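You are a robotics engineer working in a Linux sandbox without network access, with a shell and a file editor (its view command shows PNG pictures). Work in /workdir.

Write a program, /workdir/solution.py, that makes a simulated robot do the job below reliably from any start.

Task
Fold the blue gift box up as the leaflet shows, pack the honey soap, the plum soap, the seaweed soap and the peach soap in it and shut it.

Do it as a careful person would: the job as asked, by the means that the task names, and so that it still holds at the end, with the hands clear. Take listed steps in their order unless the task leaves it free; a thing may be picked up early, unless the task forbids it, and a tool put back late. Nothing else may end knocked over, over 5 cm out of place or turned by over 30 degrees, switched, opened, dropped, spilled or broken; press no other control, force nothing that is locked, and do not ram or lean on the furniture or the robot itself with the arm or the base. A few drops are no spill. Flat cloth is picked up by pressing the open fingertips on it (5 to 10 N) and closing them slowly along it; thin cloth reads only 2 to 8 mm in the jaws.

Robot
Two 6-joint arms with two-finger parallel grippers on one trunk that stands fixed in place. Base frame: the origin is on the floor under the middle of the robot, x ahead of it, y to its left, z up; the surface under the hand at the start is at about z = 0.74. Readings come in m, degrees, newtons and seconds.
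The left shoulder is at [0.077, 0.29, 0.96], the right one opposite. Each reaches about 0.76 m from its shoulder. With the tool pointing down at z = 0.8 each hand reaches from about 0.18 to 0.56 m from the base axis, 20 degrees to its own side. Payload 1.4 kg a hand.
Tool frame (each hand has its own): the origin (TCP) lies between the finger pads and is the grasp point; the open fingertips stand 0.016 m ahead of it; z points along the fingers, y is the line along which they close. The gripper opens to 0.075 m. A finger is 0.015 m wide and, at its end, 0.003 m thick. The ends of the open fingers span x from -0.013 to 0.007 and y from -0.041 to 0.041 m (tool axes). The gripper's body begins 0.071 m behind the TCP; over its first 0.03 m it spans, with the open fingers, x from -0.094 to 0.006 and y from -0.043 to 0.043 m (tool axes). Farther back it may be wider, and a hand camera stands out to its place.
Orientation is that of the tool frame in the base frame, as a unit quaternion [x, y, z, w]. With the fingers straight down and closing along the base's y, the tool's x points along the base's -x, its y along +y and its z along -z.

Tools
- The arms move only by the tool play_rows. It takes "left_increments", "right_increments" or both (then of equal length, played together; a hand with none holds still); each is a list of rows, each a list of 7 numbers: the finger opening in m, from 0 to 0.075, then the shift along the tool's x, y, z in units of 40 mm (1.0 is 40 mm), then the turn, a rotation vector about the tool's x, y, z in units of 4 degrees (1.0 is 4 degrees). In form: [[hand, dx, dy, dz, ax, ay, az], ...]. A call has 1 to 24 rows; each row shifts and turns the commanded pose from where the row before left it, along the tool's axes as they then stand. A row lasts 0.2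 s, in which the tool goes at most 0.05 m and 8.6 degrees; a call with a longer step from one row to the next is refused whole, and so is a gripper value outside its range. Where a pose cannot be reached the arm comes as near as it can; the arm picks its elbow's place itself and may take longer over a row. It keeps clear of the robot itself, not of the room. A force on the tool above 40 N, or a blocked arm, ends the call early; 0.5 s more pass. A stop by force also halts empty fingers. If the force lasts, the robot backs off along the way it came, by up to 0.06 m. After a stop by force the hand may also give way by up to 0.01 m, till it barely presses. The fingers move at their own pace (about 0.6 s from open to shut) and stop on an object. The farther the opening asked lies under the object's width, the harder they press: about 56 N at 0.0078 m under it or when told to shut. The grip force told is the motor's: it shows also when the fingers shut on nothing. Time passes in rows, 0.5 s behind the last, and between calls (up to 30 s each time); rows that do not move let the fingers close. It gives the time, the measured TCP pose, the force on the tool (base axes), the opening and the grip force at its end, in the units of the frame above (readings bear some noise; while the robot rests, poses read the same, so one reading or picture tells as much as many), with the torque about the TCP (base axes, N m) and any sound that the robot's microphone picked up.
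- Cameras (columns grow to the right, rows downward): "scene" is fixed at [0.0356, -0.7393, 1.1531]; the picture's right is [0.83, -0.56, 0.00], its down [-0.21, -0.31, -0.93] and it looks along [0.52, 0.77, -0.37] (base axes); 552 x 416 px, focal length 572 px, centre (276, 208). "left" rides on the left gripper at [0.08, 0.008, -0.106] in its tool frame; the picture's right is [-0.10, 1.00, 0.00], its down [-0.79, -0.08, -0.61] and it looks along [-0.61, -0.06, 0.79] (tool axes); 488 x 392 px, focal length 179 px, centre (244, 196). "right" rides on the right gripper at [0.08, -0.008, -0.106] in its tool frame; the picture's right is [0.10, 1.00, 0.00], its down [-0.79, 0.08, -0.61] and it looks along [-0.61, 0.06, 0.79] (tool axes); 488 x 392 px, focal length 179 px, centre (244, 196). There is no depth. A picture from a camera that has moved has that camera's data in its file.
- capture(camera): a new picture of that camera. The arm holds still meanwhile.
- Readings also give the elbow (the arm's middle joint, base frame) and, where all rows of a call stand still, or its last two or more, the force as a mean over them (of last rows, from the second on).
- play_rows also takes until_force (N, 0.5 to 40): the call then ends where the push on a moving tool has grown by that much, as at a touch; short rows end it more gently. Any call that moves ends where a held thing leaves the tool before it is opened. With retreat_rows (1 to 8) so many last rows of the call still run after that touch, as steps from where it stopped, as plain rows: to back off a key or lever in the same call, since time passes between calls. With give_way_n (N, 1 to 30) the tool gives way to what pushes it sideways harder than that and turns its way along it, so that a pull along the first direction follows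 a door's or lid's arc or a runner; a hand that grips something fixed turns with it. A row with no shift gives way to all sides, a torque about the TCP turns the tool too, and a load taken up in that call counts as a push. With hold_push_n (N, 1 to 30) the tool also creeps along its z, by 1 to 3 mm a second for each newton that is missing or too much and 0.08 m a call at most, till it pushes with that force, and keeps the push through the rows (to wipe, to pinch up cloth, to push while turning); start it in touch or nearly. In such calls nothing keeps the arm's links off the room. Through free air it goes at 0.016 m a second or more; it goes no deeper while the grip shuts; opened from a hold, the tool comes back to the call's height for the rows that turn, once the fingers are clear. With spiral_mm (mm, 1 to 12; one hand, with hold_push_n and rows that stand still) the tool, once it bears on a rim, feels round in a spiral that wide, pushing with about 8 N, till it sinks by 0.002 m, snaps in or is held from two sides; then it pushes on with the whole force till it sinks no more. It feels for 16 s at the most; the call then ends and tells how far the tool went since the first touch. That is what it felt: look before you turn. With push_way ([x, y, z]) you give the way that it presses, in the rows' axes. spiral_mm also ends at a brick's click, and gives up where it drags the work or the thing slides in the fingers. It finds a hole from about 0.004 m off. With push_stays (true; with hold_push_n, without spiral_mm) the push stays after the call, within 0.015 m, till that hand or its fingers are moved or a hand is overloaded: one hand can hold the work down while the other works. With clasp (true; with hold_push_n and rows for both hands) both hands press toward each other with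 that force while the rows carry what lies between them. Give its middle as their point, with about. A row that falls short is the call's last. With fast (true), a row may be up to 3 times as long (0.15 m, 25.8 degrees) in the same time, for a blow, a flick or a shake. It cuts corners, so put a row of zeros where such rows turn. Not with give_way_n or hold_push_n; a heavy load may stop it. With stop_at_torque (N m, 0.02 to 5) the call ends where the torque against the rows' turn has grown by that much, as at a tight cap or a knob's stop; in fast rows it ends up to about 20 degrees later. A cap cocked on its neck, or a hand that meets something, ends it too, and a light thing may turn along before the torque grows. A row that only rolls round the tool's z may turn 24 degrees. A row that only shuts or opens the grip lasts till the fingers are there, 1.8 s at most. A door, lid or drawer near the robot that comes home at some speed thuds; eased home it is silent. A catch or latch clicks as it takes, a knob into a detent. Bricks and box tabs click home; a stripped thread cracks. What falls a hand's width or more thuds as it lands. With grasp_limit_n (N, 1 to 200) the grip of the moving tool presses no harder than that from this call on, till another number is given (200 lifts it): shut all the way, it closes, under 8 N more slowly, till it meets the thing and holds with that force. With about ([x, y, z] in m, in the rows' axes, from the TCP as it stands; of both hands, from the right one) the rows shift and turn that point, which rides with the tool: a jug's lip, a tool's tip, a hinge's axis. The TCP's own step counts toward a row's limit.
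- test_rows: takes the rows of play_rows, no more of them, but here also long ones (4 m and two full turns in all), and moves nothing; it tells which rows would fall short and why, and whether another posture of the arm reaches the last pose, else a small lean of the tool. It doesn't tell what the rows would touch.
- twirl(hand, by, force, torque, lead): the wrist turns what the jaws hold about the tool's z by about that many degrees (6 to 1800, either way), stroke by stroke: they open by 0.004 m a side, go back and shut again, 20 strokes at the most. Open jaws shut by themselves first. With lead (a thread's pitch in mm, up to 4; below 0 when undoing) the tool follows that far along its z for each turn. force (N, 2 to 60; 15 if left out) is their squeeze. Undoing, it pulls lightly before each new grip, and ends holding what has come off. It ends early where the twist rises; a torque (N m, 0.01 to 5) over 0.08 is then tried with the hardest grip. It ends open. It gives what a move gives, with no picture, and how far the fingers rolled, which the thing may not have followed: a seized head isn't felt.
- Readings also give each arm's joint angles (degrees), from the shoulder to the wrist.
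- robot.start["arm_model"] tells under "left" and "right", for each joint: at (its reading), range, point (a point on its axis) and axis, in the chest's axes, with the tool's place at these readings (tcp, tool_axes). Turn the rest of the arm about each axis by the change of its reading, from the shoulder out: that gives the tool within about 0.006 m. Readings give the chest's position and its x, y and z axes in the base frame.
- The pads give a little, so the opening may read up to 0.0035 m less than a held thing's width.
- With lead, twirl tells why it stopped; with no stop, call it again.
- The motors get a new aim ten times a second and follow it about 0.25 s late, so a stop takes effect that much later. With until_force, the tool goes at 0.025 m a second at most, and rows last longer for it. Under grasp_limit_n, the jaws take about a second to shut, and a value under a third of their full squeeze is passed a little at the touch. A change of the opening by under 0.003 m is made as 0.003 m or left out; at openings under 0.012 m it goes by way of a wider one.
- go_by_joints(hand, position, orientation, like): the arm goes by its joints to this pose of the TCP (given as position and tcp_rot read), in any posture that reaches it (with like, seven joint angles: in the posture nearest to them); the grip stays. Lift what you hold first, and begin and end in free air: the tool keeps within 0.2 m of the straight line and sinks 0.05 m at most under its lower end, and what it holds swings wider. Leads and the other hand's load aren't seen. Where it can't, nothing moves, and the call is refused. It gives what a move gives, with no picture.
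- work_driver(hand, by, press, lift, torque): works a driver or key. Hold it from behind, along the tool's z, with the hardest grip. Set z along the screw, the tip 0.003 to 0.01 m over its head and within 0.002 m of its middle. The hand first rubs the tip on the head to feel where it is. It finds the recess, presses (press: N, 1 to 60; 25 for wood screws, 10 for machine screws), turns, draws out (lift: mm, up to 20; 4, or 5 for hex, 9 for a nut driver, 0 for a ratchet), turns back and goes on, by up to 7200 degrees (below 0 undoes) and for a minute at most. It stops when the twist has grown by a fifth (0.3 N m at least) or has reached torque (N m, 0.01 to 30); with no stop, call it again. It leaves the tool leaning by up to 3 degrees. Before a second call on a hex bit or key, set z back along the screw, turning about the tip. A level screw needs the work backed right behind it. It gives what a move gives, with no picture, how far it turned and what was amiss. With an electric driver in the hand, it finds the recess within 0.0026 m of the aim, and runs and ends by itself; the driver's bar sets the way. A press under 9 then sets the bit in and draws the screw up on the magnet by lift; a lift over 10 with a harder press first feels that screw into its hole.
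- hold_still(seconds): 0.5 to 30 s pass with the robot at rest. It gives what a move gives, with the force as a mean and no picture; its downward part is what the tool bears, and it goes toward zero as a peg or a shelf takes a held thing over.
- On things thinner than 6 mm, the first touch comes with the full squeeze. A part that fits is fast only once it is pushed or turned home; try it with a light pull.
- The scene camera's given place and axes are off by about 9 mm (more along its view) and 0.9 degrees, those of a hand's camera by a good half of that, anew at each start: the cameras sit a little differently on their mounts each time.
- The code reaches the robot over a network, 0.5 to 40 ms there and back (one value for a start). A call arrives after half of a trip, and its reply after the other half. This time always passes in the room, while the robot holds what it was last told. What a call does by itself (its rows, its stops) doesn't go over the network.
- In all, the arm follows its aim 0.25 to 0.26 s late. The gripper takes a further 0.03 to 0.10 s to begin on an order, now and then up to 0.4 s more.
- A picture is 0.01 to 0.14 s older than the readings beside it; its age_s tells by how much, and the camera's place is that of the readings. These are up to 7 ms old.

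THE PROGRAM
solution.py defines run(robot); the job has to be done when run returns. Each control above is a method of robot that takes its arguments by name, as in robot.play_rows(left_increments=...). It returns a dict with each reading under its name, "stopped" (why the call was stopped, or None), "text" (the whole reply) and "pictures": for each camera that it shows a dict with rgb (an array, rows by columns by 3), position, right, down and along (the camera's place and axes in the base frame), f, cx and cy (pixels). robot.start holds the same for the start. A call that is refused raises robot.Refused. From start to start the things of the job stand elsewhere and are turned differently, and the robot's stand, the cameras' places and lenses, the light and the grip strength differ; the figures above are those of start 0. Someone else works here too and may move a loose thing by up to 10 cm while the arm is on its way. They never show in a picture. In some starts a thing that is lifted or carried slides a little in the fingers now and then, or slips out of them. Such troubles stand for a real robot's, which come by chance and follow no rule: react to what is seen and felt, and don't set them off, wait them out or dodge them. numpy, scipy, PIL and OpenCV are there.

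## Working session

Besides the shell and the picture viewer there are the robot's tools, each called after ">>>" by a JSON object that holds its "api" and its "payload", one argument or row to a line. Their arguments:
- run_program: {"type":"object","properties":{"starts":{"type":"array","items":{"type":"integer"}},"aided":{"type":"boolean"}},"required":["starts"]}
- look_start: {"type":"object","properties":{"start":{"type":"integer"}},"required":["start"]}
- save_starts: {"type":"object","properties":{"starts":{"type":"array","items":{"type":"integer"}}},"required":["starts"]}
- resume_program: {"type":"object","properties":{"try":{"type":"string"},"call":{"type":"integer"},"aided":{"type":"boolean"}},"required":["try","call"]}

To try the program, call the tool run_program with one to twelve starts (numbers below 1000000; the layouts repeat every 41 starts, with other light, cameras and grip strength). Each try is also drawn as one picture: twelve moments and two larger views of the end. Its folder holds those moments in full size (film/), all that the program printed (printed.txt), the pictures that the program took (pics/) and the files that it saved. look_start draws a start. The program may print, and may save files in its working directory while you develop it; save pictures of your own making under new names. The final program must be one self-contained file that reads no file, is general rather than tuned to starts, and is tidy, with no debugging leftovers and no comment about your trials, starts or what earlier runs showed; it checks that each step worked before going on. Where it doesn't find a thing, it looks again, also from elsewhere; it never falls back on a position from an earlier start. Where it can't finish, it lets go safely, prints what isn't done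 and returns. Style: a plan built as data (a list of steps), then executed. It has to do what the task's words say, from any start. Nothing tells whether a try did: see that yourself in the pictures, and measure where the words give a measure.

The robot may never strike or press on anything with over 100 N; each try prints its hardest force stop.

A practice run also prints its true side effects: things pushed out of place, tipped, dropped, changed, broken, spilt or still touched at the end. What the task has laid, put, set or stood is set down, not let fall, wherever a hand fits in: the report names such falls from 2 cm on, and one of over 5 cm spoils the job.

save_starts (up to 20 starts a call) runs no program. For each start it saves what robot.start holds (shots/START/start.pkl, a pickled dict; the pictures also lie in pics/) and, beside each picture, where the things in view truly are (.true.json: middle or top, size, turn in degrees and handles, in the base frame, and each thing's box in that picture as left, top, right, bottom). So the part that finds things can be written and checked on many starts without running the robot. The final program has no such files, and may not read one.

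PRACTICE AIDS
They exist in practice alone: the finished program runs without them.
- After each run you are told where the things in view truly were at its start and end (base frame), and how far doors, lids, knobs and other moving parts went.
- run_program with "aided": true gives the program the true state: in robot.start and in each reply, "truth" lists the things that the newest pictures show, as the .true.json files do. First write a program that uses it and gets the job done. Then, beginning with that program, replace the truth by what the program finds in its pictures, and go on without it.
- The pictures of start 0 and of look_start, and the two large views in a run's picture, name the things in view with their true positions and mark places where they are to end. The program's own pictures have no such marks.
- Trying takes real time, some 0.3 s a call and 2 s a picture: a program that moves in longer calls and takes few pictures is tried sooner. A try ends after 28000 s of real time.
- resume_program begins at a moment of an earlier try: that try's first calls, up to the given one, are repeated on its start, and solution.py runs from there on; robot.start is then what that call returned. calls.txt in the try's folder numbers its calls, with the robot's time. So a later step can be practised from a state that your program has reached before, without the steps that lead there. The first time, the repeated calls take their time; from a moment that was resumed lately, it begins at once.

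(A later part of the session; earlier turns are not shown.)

>>> {"api": "run_program", "payload": {
  "starts": [18,23],
  "aided": true
}}

```text
start 18: the program ran to its end; ended at 233 s after 124 calls; force stops 0; side effects: gift box is still touched; picture: runs/032_start18/film.png
truly, at the start (base frame, m): blue gift box middle [0.394, 0.04, 0.75], turned -90.0 degrees; honey soap middle [0.407, 0.422, 0.758], turned -142.0 degrees; blue gift box inside top [0.398, 0.04, 0.751], turned -90.0 degrees; plum soap middle [0.303, -0.264, 0.758], turned 176.0 degrees; seaweed soap middle [0.523, 0.336, 0.758], turned 36.0 degrees; peach soap middle [0.548, -0.184, 0.758], turned 7.0 degrees; blue gift box left front ear middle [0.31, 0.158, 0.75], turned to -0.0 degrees (shut 90.0, open 0.0); blue gift box left outer wall middle [0.394, 0.166, 0.75], turned to 0.0 degrees (shut 90.0, open 0.0); blue gift box left wall top middle [0.394, 0.198, 0.75], turned to -0.0 degrees (shut 90.0, open 0.0); blue gift box left inner wall middle [0.394, 0.23, 0.75], turned to -0.0 degrees (shut 90.0, open 0.0); blue gift box front wall middle [0.308, 0.04, 0.75], turned to 0.0 degrees (shut 90.0, open 0.0); blue gift box right front ear middle [0.31, -0.078, 0.75], turned to -0.0 degrees (shut 90.0, open 0.0); blue gift box right outer wall middle [0.394, -0.086, 0.75], turned to 0.0 degrees (shut 90.0, open 0.0); blue gift box right wall top middle [0.394, -0.118, 0.75], turned to -0.0 degrees (shut 90.0, open 0.0); blue gift box left back ear middle [0.478, 0.158, 0.75], turned to 0.0 degrees (shut 90.0, open 0.0); blue gift box right inner wall middle [0.394, -0.15, 0.75], turned to -0.0 degrees (shut 90.0, open 0.0)
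truly, at the end (base frame, m): blue gift box middle [0.371, 0.039, 0.75], turned -90.0 degrees; honey soap middle [0.407, 0.422, 0.758], turned -142.0 degrees; blue gift box inside top [0.375, 0.039, 0.751], turned -90.0 degrees; plum soap middle [0.303, -0.264, 0.758], turned 176.0 degrees; seaweed soap middle [0.523, 0.336, 0.758], turned 36.0 degrees; blue gift box right inner wall middle [0.372, -0.147, 0.765], turned to 14.0 degrees (shut 90.0, open 0.0); blue gift box back wall middle [0.457, 0.04, 0.75], turned to 0.0 degrees (shut 90.0, open 0.0); blue gift box front wall middle [0.285, 0.039, 0.75], turned to 0.0 degrees (shut 90.0, open 0.0); blue gift box right wall top middle [0.372, -0.119, 0.751], turned to 13.8 degrees (shut 90.0, open 0.0); gift box work board middle [0.478, 0.04, 0.744], turned -90.0 degrees; blue gift box left outer wall middle [0.37, 0.165, 0.75], turned to 0.0 degrees (shut 90.0, open 0.0); blue gift box right outer wall middle [0.371, -0.087, 0.75], turned to 0.2 degrees (shut 90.0, open 0.0); blue gift box left back ear middle [0.455, 0.158, 0.75], turned to 0.0 degrees (shut 90.0, open 0.0); blue gift box left front ear middle [0.286, 0.157, 0.75], turned to 0.0 degrees (shut 90.0, open 0.0); blue gift box left wall top middle [0.37, 0.198, 0.75], turned to -0.0 degrees (shut 90.0, open 0.0); blue gift box right back ear middle [0.456, -0.078, 0.75], turned to 0.0 degrees (shut 90.0, open 0.0)
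truly, parts that move: blue gift box left front ear turns from 90 (shut) to 0 (open) degrees: -0 at the start, -0 to -0 on the way, 0 at the end; blue gift box left outer wall turns from 90 (shut) to 0 (open) degrees: 0 at the start, 0 to 0 on the way, 0 at the end; blue gift box left wall top turns from 90 (shut) to 0 (open) degrees: -0 at the start, -0 to -0 on the way, -0 at the end; blue gift box left inner wall turns from 90 (shut) to 0 (open) degrees: -0 at the start, -0 to -0 on the way, -0 at the end; blue gift box front wall turns from 90 (shut) to 0 (open) degrees: 0 at the start, 0 to 0 on the way, 0 at the end; blue gift box right front ear turns from 90 (shut) to 0 (open) degrees: -0 at the start, -0 to -0 on the way, 0 at the end; blue gift box right outer wall turns from 90 (shut) to 0 (open) degrees: 0 at the start, 0 to 10.7 on the way, 0.2 at the end; blue gift box right wall top turns from 90 (shut) to 0 (open) degrees: -0 at the start, -1.1 to 32.4 on the way, 13.8 at the end

start 23: the program ran to its end; ended at 291 s after 157 calls; force stops 0; side effects: none; picture: runs/032_start23/film.png
truly, at the start (base frame, m): blue gift box middle [0.444, -0.01, 0.75], turned -90.0 degrees; honey soap middle [0.576, 0.369, 0.758], turned -109.0 degrees; blue gift box inside top [0.448, -0.01, 0.751], turned -90.0 degrees; plum soap middle [0.37, -0.324, 0.758], turned -51.0 degrees; seaweed soap middle [0.493, 0.327, 0.758], turned 129.0 degrees; peach soap middle [0.5, -0.272, 0.758], turned 41.0 degrees; blue gift box right front ear middle [0.36, -0.128, 0.75], turned to -0.0 degrees (shut 90.0, open 0.0); blue gift box front wall middle [0.358, -0.01, 0.75], turned to 0.0 degrees (shut 90.0, open 0.0); blue gift box right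 outer wall middle [0.444, -0.136, 0.75], turned to 0.0 degrees (shut 90.0, open 0.0); blue gift box right wall top middle [0.444, -0.168, 0.75], turned to -0.0 degrees (shut 90.0, open 0.0); blue gift box left front ear middle [0.36, 0.108, 0.75], turned to -0.0 degrees (shut 90.0, open 0.0); blue gift box right inner wall middle [0.444, -0.2, 0.75], turned to -0.0 degrees (shut 90.0, open 0.0); blue gift box left outer wall middle [0.444, 0.116, 0.75], turned to 0.0 degrees (shut 90.0, open 0.0); blue gift box right back ear middle [0.528, -0.128, 0.75], turned to 0.0 degrees (shut 90.0, open 0.0); blue gift box back wall middle [0.53, -0.01, 0.75], turned to -0.0 degrees (shut 90.0, open 0.0); gift box work board middle [0.528, -0.01, 0.744], turned -90.0 degrees
truly, at the end (base frame, m): blue gift box middle [0.381, -0.013, 0.75], turned -93.0 degrees; honey soap middle [0.576, 0.369, 0.758], turned -109.0 degrees; blue gift box inside top [0.385, -0.013, 0.751], turned -93.0 degrees; plum soap middle [0.37, -0.324, 0.758], turned -51.0 degrees; seaweed soap middle [0.493, 0.327, 0.758], turned 129.0 degrees; peach soap middle [0.5, -0.272, 0.758], turned 41.0 degrees; blue gift box left lid wing middle [0.476, 0.092, 0.861], turned to -1.1 degrees (shut 90.0, open 0.0); blue gift box left back ear middle [0.452, 0.101, 0.777], turned to -1.0 degrees (shut 90.0, open 0.0); blue gift box left front ear middle [0.321, 0.107, 0.778], turned to -21.3 degrees (shut 90.0, open 0.0); blue gift box left outer wall middle [0.387, 0.113, 0.75], turned to 0.0 degrees (shut 90.0, open 0.0); blue gift box left wall top middle [0.389, 0.145, 0.75], turned to 1.1 degrees (shut 90.0, open 0.0); blue gift box right front ear middle [0.303, -0.123, 0.778], turned to -34.1 degrees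 (shut 90.0, open 0.0); blue gift box left inner wall middle [0.391, 0.174, 0.762], turned to 23.7 degrees (shut 90.0, open 0.0); blue gift box front wall middle [0.323, -0.01, 0.78], turned to 87.3 degrees (shut 90.0, open 0.0); blue gift box lid middle [0.47, -0.018, 0.86], turned to 0.2 degrees (shut 90.0, open 0.0); blue gift box back wall middle [0.445, -0.017, 0.779], turned to 73.1 degrees (shut 90.0, open 0.0)
truly, parts that move: blue gift box right front ear turns from 90 (shut) to 0 (open) degrees: -0 at the start, -71.8 to -0 on the way, -34.1 at the end; blue gift box front wall turns from 90 (shut) to 0 (open) degrees: 0 at the start, 0 to 162.3 on the way, 87.3 at the end; blue gift box right outer wall turns from 90 (shut) to 0 (open) degrees: 0 at the start, 0 to 10.8 on the way, 0 at the end; blue gift box right wall top turns from 90 (shut) to 0 (open) degrees: -0 at the start, -0.6 to 15.5 on the way, 1.1 at the end; blue gift box left front ear turns from 90 (shut) to 0 (open) degrees: -0 at the start, -60.9 to 2.7 on the way, -21.3 at the end; blue gift box right inner wall turns from 90 (shut) to 0 (open) degrees: -0 at the start, -0.7 to 48.7 on the way, 20 at the end; blue gift box left outer wall turns from 90 (shut) to 0 (open) degrees: 0 at the start, -0.2 to 12 on the way, 0 at the end; blue gift box right back ear turns from 90 (shut) to 0 (open) degrees: 0 at the start, -8 to 0 on the way, -1 at the end
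```

```bash
cd /workdir; dev/log 2 | cut -c1-170
```

```text
== runs/032_start18
STEP 0 drag #0
  #1   [0.394, 0.04, 0.75] -90.0 
  #5   [0.37, 0.04, 0.75] -90.0 
STEP 1 pry right #5
   stroke -5 [10, 10, 23] 1
  #14 lift rwt=-1 [0.37, 0.04, 0.75] -90.0 
   stroke 18 [7, 3] 1
  #19 widen  [0.37, 0.04, 0.75] -90.0 
   stroke -1 [10, 9, 7] 2
  #25 lift riw=3 [0.37, 0.04, 0.75] -90.0 
   stroke 18 [7, 3] 1
  #30 widen riw=7 rwt=8 [0.37, 0.04, 0.75] -90.0 
   stroke 3 [10, 13, 15] 2
  #36 lift riw=10 rwt=11 [0.371, 0.04, 0.75] -90.0 
   stroke 18 [12, 4] 1
  #41 widen riw=9 rwt=10 [0.371, 0.04, 0.75] -90.0 
   stroke -8 [7, 13, 19] 1
  #47 lift riw=13 rwt=12 [0.371, 0.04, 0.75] -90.0 
   stroke 18 [14, 3] 1
  #52 widen riw=12 rwt=12 [0.371, 0.04, 0.75] -90.0 
   stroke 8 [13, 20, 18] 2
  #58 lift riw=13 rwt=12 [0.371, 0.04, 0.75] -90.0 
   stroke 18 [14, 3] 1
  #63 widen riw=12 rwt=12 [0.371, 0.04, 0.75] -90.0 
   stroke -3 [9, 18, 21] 1
  #69 lift riw=14 rwt=14 [0.371, 0.04, 0.75] -90.0 
   stroke 18 [15, 3] 1
  #74 widen riw=13 rwt=13 [0.371, 0.04, 0.75] -90.0 
   stroke 12 [14, 22, 16] 2
  #80 lift riw=14 rwt=14 [0.371, 0.04, 0.75] -90.0 
   stroke 18 [16, 2] 1
  #85 widen riw=13 rwt=13 [0.371, 0.04, 0.75] -90.0 
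   stroke 1 [11, 21] 0
   stroke -5 [8, 22] 0
   stroke -1 [10, 23] 0
   stroke 3 [12, 24] 0
   stroke -8 [6, 20] 0
   stroke 8 [14, 26] 0
   stroke -3 [9, 22] 0
   stroke 12 [15, 25] 0
   stroke 1 [11, 25] 0
FAILED Trouble('a flap would not lift')
[('pry_side', "pry(job, hand, hand + ' inner', vec(0, 0.1606, 0), 0.06)")]
  #124 end riw=14 rwt=14 [0.371, 0.039, 0.75] -90.0 
== runs/032_start23
STEP 0 drag #0
  #1   [0.444, -0.01, 0.75] -90.0 
  #5   [0.392, -0.011, 0.75] -90.0 
STEP 1 pry right #5
   stroke -5 [9, 9, 26] 1
  #14 lift  [0.392, -0.011, 0.75] -90.0 
   stroke 18 [6, 4] 1
  #19 widen  [0.392, -0.011, 0.75] -90.0 
   stroke -1 [9, 34] 0
   stroke 3 [8, 8, 6] 2
  #29 lift riw=6 [0.392, -0.011, 0.75] -90.0 
   stroke 18 [6, 2] 1
  #34 widen riw=15 [0.392, -0.011, 0.75] -90.0 
   stroke -8 [5, 10, 15] 1
  #40 lift riw=21 rwt=2 [0.392, -0.011, 0.75] -90.0 
   stroke 18 [11, 5] 1
  #45 widen riw=20 rwt=1 [0.392, -0.011, 0.75] -90.0 
STEP 2 pry left #47
   stroke -5 [4, 38] 0
   stroke -1 [4, 5, 6] 2
  #60 lift liw=10 riw=20 rwt=1 [0.392, -0.011, 0.75] -90.0 
   stroke 18 [6, 5] 1
  #65 widen liw=16 riw=20 rwt=1 [0.392, -0.011, 0.75] -90.0 
   stroke 3 [5, 12, 18] 1
  #71 lift liw=24 riw=20 rwt=1 [0.392, -0.011, 0.75] -90.0 
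   stroke 18 [11, 6] 1
  #76 widen liw=24 riw=20 rwt=1 [0.392, -0.011, 0.75] -90.0 
STEP 3 pry wing #78
   stroke -5 [4, 53] 0
   stroke -1 [4, 45] 0
   stroke 3 [3, 3, 4] 2
  #95 lift liw=24 riw=20 rlw=5 rwt=1 [0.392, -0.012, 0.75] -90.0 
   stroke 18 [2, 0] 1
  #100 widen liw=24 riw=20 rlw=21 rwt=1 [0.393, -0.012, 0.75] -90.0 
STEP 4 raise back #101
 t207  r [ 56. -78.  78.] err [ 14. -11. -10.] F [-3.8  2.2  1.2] g0.0
  #106 90 bw=78 liw=24 l=-4 riw=20 rlw=30 rwt=1 [0.393, -0.012, 0.75] -90.0 
  #108 rel bw=30 liw=24 l=-4 riw=20 rlw=26 rwt=1 [0.393, -0.012, 0.75] -90.0 
STEP 5 tip back #108
  #112 tipped bw=29 liw=24 riw=20 rlw=26 rwt=1 [0.4, -0.012, 0.777] -90.0 29
STEP 6 pinch front #112
  #115 at bw=29 liw=24 riw=20 rlw=26 rwt=1 [0.4, -0.012, 0.777] -90.0 29
 t225  r [-70. -45.  79.] err [3. 1. 5.] F [ 1.3  0.5 -2.4] g1.1
  #117 shut bw=29 fw=20 liw=24 riw=20 rlw=26 rwt=1 [0.4, -0.012, 0.777] -90.0 29
 t228  r [-79. -45.  33.] err [-2.  2. -1.] F [ 0.9 -0.3 -2.6] g1.1
  #119 up fw=55 liw=24 riw=20 rlw=26 rwt=1 [0.393, -0.012, 0.75] -90.0 
  #124 done bw=6 fw=42 lbe=1 liw=24 riw=20 rlw=26 rwt=1 [0.393, -0.013, 0.75] -90.0 
STEP 7 flatten back #124
 t248  r [ 19. -70.  37.] err [15. -4. -4.] F [-3.9  0.2 -0.5] g0.0
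  #127 135 bw=89 fw=42 lbe=-1 lfe=1 liw=24 lwt=1 riw=20 rlw=28 rwt=1 [0.376, -0.012, 0.75] -96.0 
 t250  r [ 11. -70.  26.] err [12. -1.  7.] F [-2.6  1.7 -4.2] g0.0
  #129 150 bw=142 fw=42 lbe=-5 lfe=1 liw=24 llw=-1 lwt=1 rbe=-4 riw=20 rlw=28 rwt=1 [0.373, -0.012, 0.75] -97.0 
 t252  r [ 95. -70.  68.] err [-1.  1.  3.] F [ 0.2  0.1 -0.6] g0.0
  #131 rel bw=72 fw=42 lbe=-1 lfe=1 liw=24 llw=-1 lwt=1 rbe=-1 riw=20 rlw=27 rwt=1 [0.373, -0.012, 0.75] -97.0 
 t255  r [  6. -70.  13.] err [20.  1. 16.] F [-2.6  3.  -7.1] g0.0
  #133 165 bw=146 fw=42 lbe=-9 lfe=1 liw=24 llw=-1 lwt=1 rbe=-8 riw=20 rlw=27 rwt=1 [0.373, -0.012, 0.75] -97.0 
 t257  r [ 95. -70.  68.] err [-0.  2.  2.] F [ 0.1 -0.6 -0.3] g0.0
  #135 rel bw=75 fw=42 lfe=1 liw=24 llw=-1 lwt=1 riw=20 rlw=27 rwt=1 [0.372, -0.012, 0.75] -97.0 
STEP 8 fold front #137
 t274  r [-48. -40.  45.] err [-2.  1.  1.] F [ 3.   0.1 -2.2] g0.0
  #143 100 bw=75 fw=105 lfe=1 liw=24 llw=-1 lwt=1 riw=20 rlw=27 rwt=1 [0.373, -0.012, 0.75] -97.0 
 t276  r [-16. -40.  23.] err [-11.   0.   2.] F [ 4.1  1.  -6.9] g0.0
  #145 150 bw=73 fw=139 lfe=-3 liw=24 llw=-1 lwt=1 rfe=-3 riw=20 rlw=27 rwt=1 [0.38, -0.013, 0.75] -93.0 
  #147 rel bw=73 fw=111 lfe=3 liw=24 llw=-1 lwt=1 rfe=-1 riw=20 rlw=27 rwt=1 [0.38, -0.013, 0.75] -93.0 
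 t280  r [-12. -40.  12.] err [-6.  1. 15.] F [  5.6   4.4 -15.9] g0.0
  #149 165 bw=73 fw=152 lfe=-30 liw=24 llw=-1 lwt=1 rfe=-30 riw=20 rlw=27 rwt=1 [0.38, -0.013, 0.75] -93.0 
  #151 rel bw=73 fw=115 lfe=-7 liw=24 llw=-1 lwt=1 rfe=-15 riw=20 rlw=27 rwt=1 [0.381, -0.013, 0.75] -93.0 
 t286  r [-10. -40.   0.] err [-4.  2. 19.] F [  5.8   5.4 -19. ] g0.0
  #153 180 bw=73 fw=162 lfe=-61 liw=24 llw=-1 lwt=1 rfe=-72 riw=20 rlw=27 rwt=1 [0.381, -0.013, 0.75] -93.0 
  #155 rel bw=73 fw=119 lfe=-16 liw=24 llw=-1 lwt=1 rfe=-34 riw=20 rlw=27 rwt=1 [0.381, -0.013, 0.75] -93.0 
```

```bash
cd /workdir; wc -l dev/*.py; ls; ls tries 2>/dev/null | tail -5
```

```text
  197 dev/core.py
    9 dev/des.py
   54 dev/devtail.py
   66 dev/dry.py
   29 dev/e1.py
   57 dev/fitcoll.py
   34 dev/kin.py
   68 dev/lib0.py
  121 dev/lib1.py
   11 dev/mk.py
   48 dev/model.py
   20 dev/rect.py
   25 dev/sheet.py
  205 dev/steps.py
   25 dev/x_pry.py
  969 total
dev
pics
runs
shots
solution.py
start0
tr.py
v
```

```bash
cd /workdir; cat dev/core.py dev/model.py
```

```text
import math

import cv2
import numpy as np
from scipy.optimize import least_squares
from scipy.spatial.transform import Rotation


def vec(*a):
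    return np.array(a, float)


def rot(axis, deg):
    x, y, z = np.asarray(axis, float) / np.linalg.norm(axis)
    k = np.array([[0, -z, y], [z, 0, -x], [-y, x, 0]])
    return np.eye(3) + sin(deg) * k + (1 - cos(deg)) * k @ k


def sin(deg):
    return math.sin(math.radians(deg))


def cos(deg):
    return math.cos(math.radians(deg))


def rx(deg):
    return rot((1, 0, 0), deg)


def ry(deg):
    return rot((0, 1, 0), deg)


def rz(deg):
    return rot((0, 0, 1), deg)


def rotvec(R):
    return Rotation.from_matrix(R).as_rotvec()


def turned(v):
    return Rotation.from_rotvec(v).as_matrix()


def wrap(deg):
    return (deg + 180) % 360 - 180


HANDS = ('left', 'right')
SIDE = {'left': 1, 'right': -1}
OTHER = {'left': 'right', 'right': 'left'}
DOWN = np.diag([-1.0, 1.0, -1.0])
TIP = vec(0.002, 0, 0.016)
JOINTS = [0, 1, 3, 4, 5, 6]
JOINT_STIFFNESS = vec(80, 80, 80, 11, 10, 10)


class Trouble(Exception):
    """A move or a step did not go as planned."""


class Arm:
    """Kinematics of one arm."""

    def __init__(self, model, chest, chest_axes):
        self.at = np.array(model['at'])[JOINTS]
        self.range = np.array(model['range'])[JOINTS]
        self.point = np.array(model['point'])[JOINTS] @ chest_axes + chest
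        self.axis = np.array(model['axis'])[JOINTS] @ chest_axes
        self.axis /= np.linalg.norm(self.axis, axis=1)[:, None]
        self.tcp = np.array(model['tcp']) @ chest_axes + chest
        self.axes = Rotation.from_matrix((np.array(model['tool_axes']) @ chest_axes).T).as_matrix()

    def forward(self, q):
        R, t, points, axes = np.eye(3), np.zeros(3), [], []
        for point, axis, angle in zip(self.point, self.axis, q - self.at):
            points.append(R @ point + t)
            axes.append(R @ axis)
            turn = rot(axis, angle)
            t = t + R @ (point - turn @ point)
            R = R @ turn
        return R @ self.tcp + t, R @ self.axes, np.array(points), np.array(axes)

    def inverse(self, p, R, q):
        for _ in range(60):
            at, axes_at, points, axes = self.forward(q)
            error = np.r_[p - at, 0.2 * rotvec(R @ axes_at.T)]
            if np.linalg.norm(error) < 5e-5:
                break
            J = np.r_[np.cross(axes, at - points).T, 0.2 * axes.T]
            step = np.degrees(np.linalg.solve(J.T @ J + 1e-4 * np.eye(6), J.T @ error))
            q = np.clip(q + step * min(1, 15 / abs(step).max()), self.range[:, 0], self.range[:, 1])
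        return q, np.linalg.norm(error)


class Way:
    """A waypoint: the tool's point `at` goes to p, turned as R, with that opening, pushing with `push`."""

    def __init__(self, p, R, grip=0.0, at=TIP, push=(0, 0, 0)):
        self.p, self.R, self.grip = np.array(p, float), R, grip
        self.at, self.push = np.array(at, float), np.array(push, float)

    def but(self, shift=(0, 0, 0), **changes):
        return Way(**{**vars(self), 'p': self.p + shift, **changes})

    def toward(self, end, part):
        p = self.p + self.R @ (end.at - self.at)
        return Way(p + part * (end.p - p), self.R @ turned(part * rotvec(self.R.T @ end.R)),
                   end.grip, end.at, self.push + part * (end.push - self.push))


class Rig:
    """Moves both hands through waypoints and keeps track of what they were told."""

    def __init__(self, robot):
        self.robot, self.last = robot, robot.start
        chest, axes = np.array(self.last['chest position']), np.array(self.last['chest axes'])
        self.arm = {h: Arm(self.last['arm_model'][h], chest, axes) for h in HANDS}
        self.told, self.way, self.q = {}, {}, {}
        for hand in HANDS:
            self.sync(hand, min(0.075, self.opening(hand)))

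    def pose(self, hand):
        return np.array(self.last[hand + '_position']), Rotation.from_quat(self.last[hand + '_tcp_rot']).as_matrix()

    def joints(self, hand):
        return np.array(self.last[hand + '_joint angles'])[JOINTS]

    def opening(self, hand):
        return self.last[hand + '_grip_width']

    def point(self, hand):
        p, R = self.pose(hand)
        return p + R @ self.way[hand].at

    def sync(self, hand, grip):
        p, R = self.told[hand] = self.pose(hand)
        self.q[hand] = self.joints(hand)
        self.way[hand] = Way(p + R @ TIP, R, grip)

    def aim(self, hand, way):
        """The pose to ask for, so that the soft joints push as the waypoint says."""
        arm, p = self.arm[hand], way.p - way.R @ way.at
        q, error = arm.inverse(p, way.R, self.q[hand])
        if error > 1e-3:
            raise Trouble('the %s hand cannot reach %s' % (hand, way.p.round(3)))
        self.q[hand] = q
        if not way.push.any():
            return p, way.R
        a, A, points, axes = arm.forward(q)
        b, B = arm.forward(q + np.degrees(np.cross(axes, way.p - points) @ way.push / JOINT_STIFFNESS))[:2]
        return p + b - a, B @ A.T @ way.R

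    def push(self, hand):
        """The force of the tool, from how far its joints trail their aim."""
        arm, q = self.arm[hand], self.joints(hand)
        a, A, points, axes = arm.forward(q)
        (p, R), (told_p, told_R) = self.pose(hand), self.told[hand]
        lag = np.radians(arm.inverse(a + told_p - p, told_R @ R.T @ A, q)[0] - q)
        weight = vec(1, 1, 1, 4, 4, 4)
        levers = np.cross(axes, a + A @ self.way[hand].at - points)
        return np.linalg.lstsq(levers * weight[:, None], weight * JOINT_STIFFNESS * lag, rcond=None)[0]

    def move(self, ways, step=0.03, turn=8, newton=3.0, **options):
        """Plays lists of waypoints, by hand, side by side. step, turn and newton limit the change per row."""
        ways = {h: w if isinstance(w, list) else [w] for h, w in ways.items()}
        told, now, rows = dict(self.told), dict(self.way), {h: [] for h in ways}
        for k in range(max(map(len, ways.values()))):
            ends = {h: w[min(k, len(w) - 1)] for h, w in ways.items()}
            count = 1
            for h, end in ends.items():
                start = now[h].toward(end, 0)
                count = max(count, np.linalg.norm(end.p - start.p) / step, np.linalg.norm(end.push - start.push) / newton,
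                            np.degrees(np.linalg.norm(rotvec(start.R.T @ end.R))) / turn)
            count = math.ceil(count - 1e-6)
            for i in range(1, count + 1):
                aims = {h: self.aim(h, now[h].toward(end, i / count)) for h, end in ends.items()}
                parts = math.ceil(max(max(np.linalg.norm(p - told[h][0]) / 0.048, 1,
                                          np.degrees(np.linalg.norm(rotvec(told[h][1].T @ R))) / 8.4)
                                      for h, (p, R) in aims.items()))
                for h, (p, R) in aims.items():
                    shift, spin, axes = (p - told[h][0]) / parts, rotvec(told[h][1].T @ R) / parts, told[h][1]
                    for _ in range(parts):
                        rows[h].append([float(ends[h].grip), *(axes.T @ shift / 0.04), *(np.degrees(spin) / 4)])
                        axes = axes @ turned(spin)
                    told[h] = p, R
            now.update(ends)
        self.told, self.way = told, now
        for i in range(0, len(next(iter(rows.values()))), 24):
            self.last = self.robot.play_rows(**{h + '_increments': r[i:i + 24] for h, r in rows.items()}, **options)
            if self.last['stopped'] or 'out of reach' in self.last['text']:
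                for h in ways:
                    self.sync(h, now[h].grip)
                raise Trouble('a move ended early: %s' % (self.last['stopped'] or 'out of reach'))


# The box. Its frame: origin under the middle of the base, x toward the lid, y along the creases of the long walls.
BOARD = 0.749
CARD = 0.002
DEPTH, WIDTH, WALL = 0.056, 0.096, 0.06
MIRROR = np.diag([1.0, -1.0, 1.0])


def both_sides(half):
    return half + [(x, -y) for x, y in reversed(half)]


def make_panels():
    """name: (parent, a point of its crease, the way from the crease into the panel, outline), all as the blank lies flat."""
    panels = {
        'base': (None, (0, 0), (1, 0), both_sides([(-0.056, 0.096), (0.056, 0.096)])),
        'front': ('base', (-0.056, 0), (-1, 0), both_sides([(-0.1156, 0.0935), (-0.056, 0.0935)])),
        'back': ('base', (0.056, 0), (1, 0), both_sides([(0.056, 0.0935), (0.116, 0.0935)])),
        'lid': ('back', (0.116, 0), (1, 0), both_sides([(0.116, 0.0878), (0.2257, 0.0878)])),
        'tuck': ('lid', (0.2257, 0), (1, 0), both_sides([(0.2257, 0.086), (0.26, 0.086), (0.273, 0.08), (0.279, 0.066)])),
    }
    for side, s in SIDE.items():
        for name, parent, y, outline in (
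                ('outer', 'base', 0.096, [(-0.056, 0.096), (-0.056, 0.156), (0.056, 0.156), (0.056, 0.096)]),
                ('top', side + ' outer', 0.156, [(-0.056, 0.156), (-0.056, 0.1606), (0.056, 0.1606), (0.056, 0.156)]),
                ('inner', side + ' top', 0.1606, [(-0.053, 0.1606), (-0.053, 0.2195), (0.053, 0.2195), (0.053, 0.1606)]),
                ('front ear', 'front', 0.0935, [(-0.058, 0.0935), (-0.06, 0.1425), (-0.1, 0.1425), (-0.114, 0.116), (-0.115, 0.0935)]),
                ('back ear', 'back', 0.0935, [(0.058, 0.0935), (0.06, 0.1425), (0.1, 0.1425), (0.114, 0.116), (0.115, 0.0935)]),
                ('wing', 'lid', 0.0878, [(0.118, 0.0878), (0.133, 0.112), (0.152, 0.128), (0.176, 0.136), (0.202, 0.136), (0.223, 0.0878)])):
            panels[side + ' ' + name] = (parent, (0, s * y), (0, s), [(a, s * b) for a, b in outline])
    return panels


PANELS = make_panels()


def panel_frames(folds):
    """Where each panel stands in the box's frame, as (R, t), with the creases folded by these angles."""
    frames = {}
    for name, (parent, crease, outward, _) in PANELS.items():
        if parent is None:
            frames[name] = np.eye(3), np.zeros(3)
            continue
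        R, t = frames[parent]
        point, turn = vec(*crease, CARD / 2), rot((outward[1], -outward[0], 0), folds.get(name, 0))
        frames[name] = R @ turn, t + R @ (point - turn @ point)
    return frames
```

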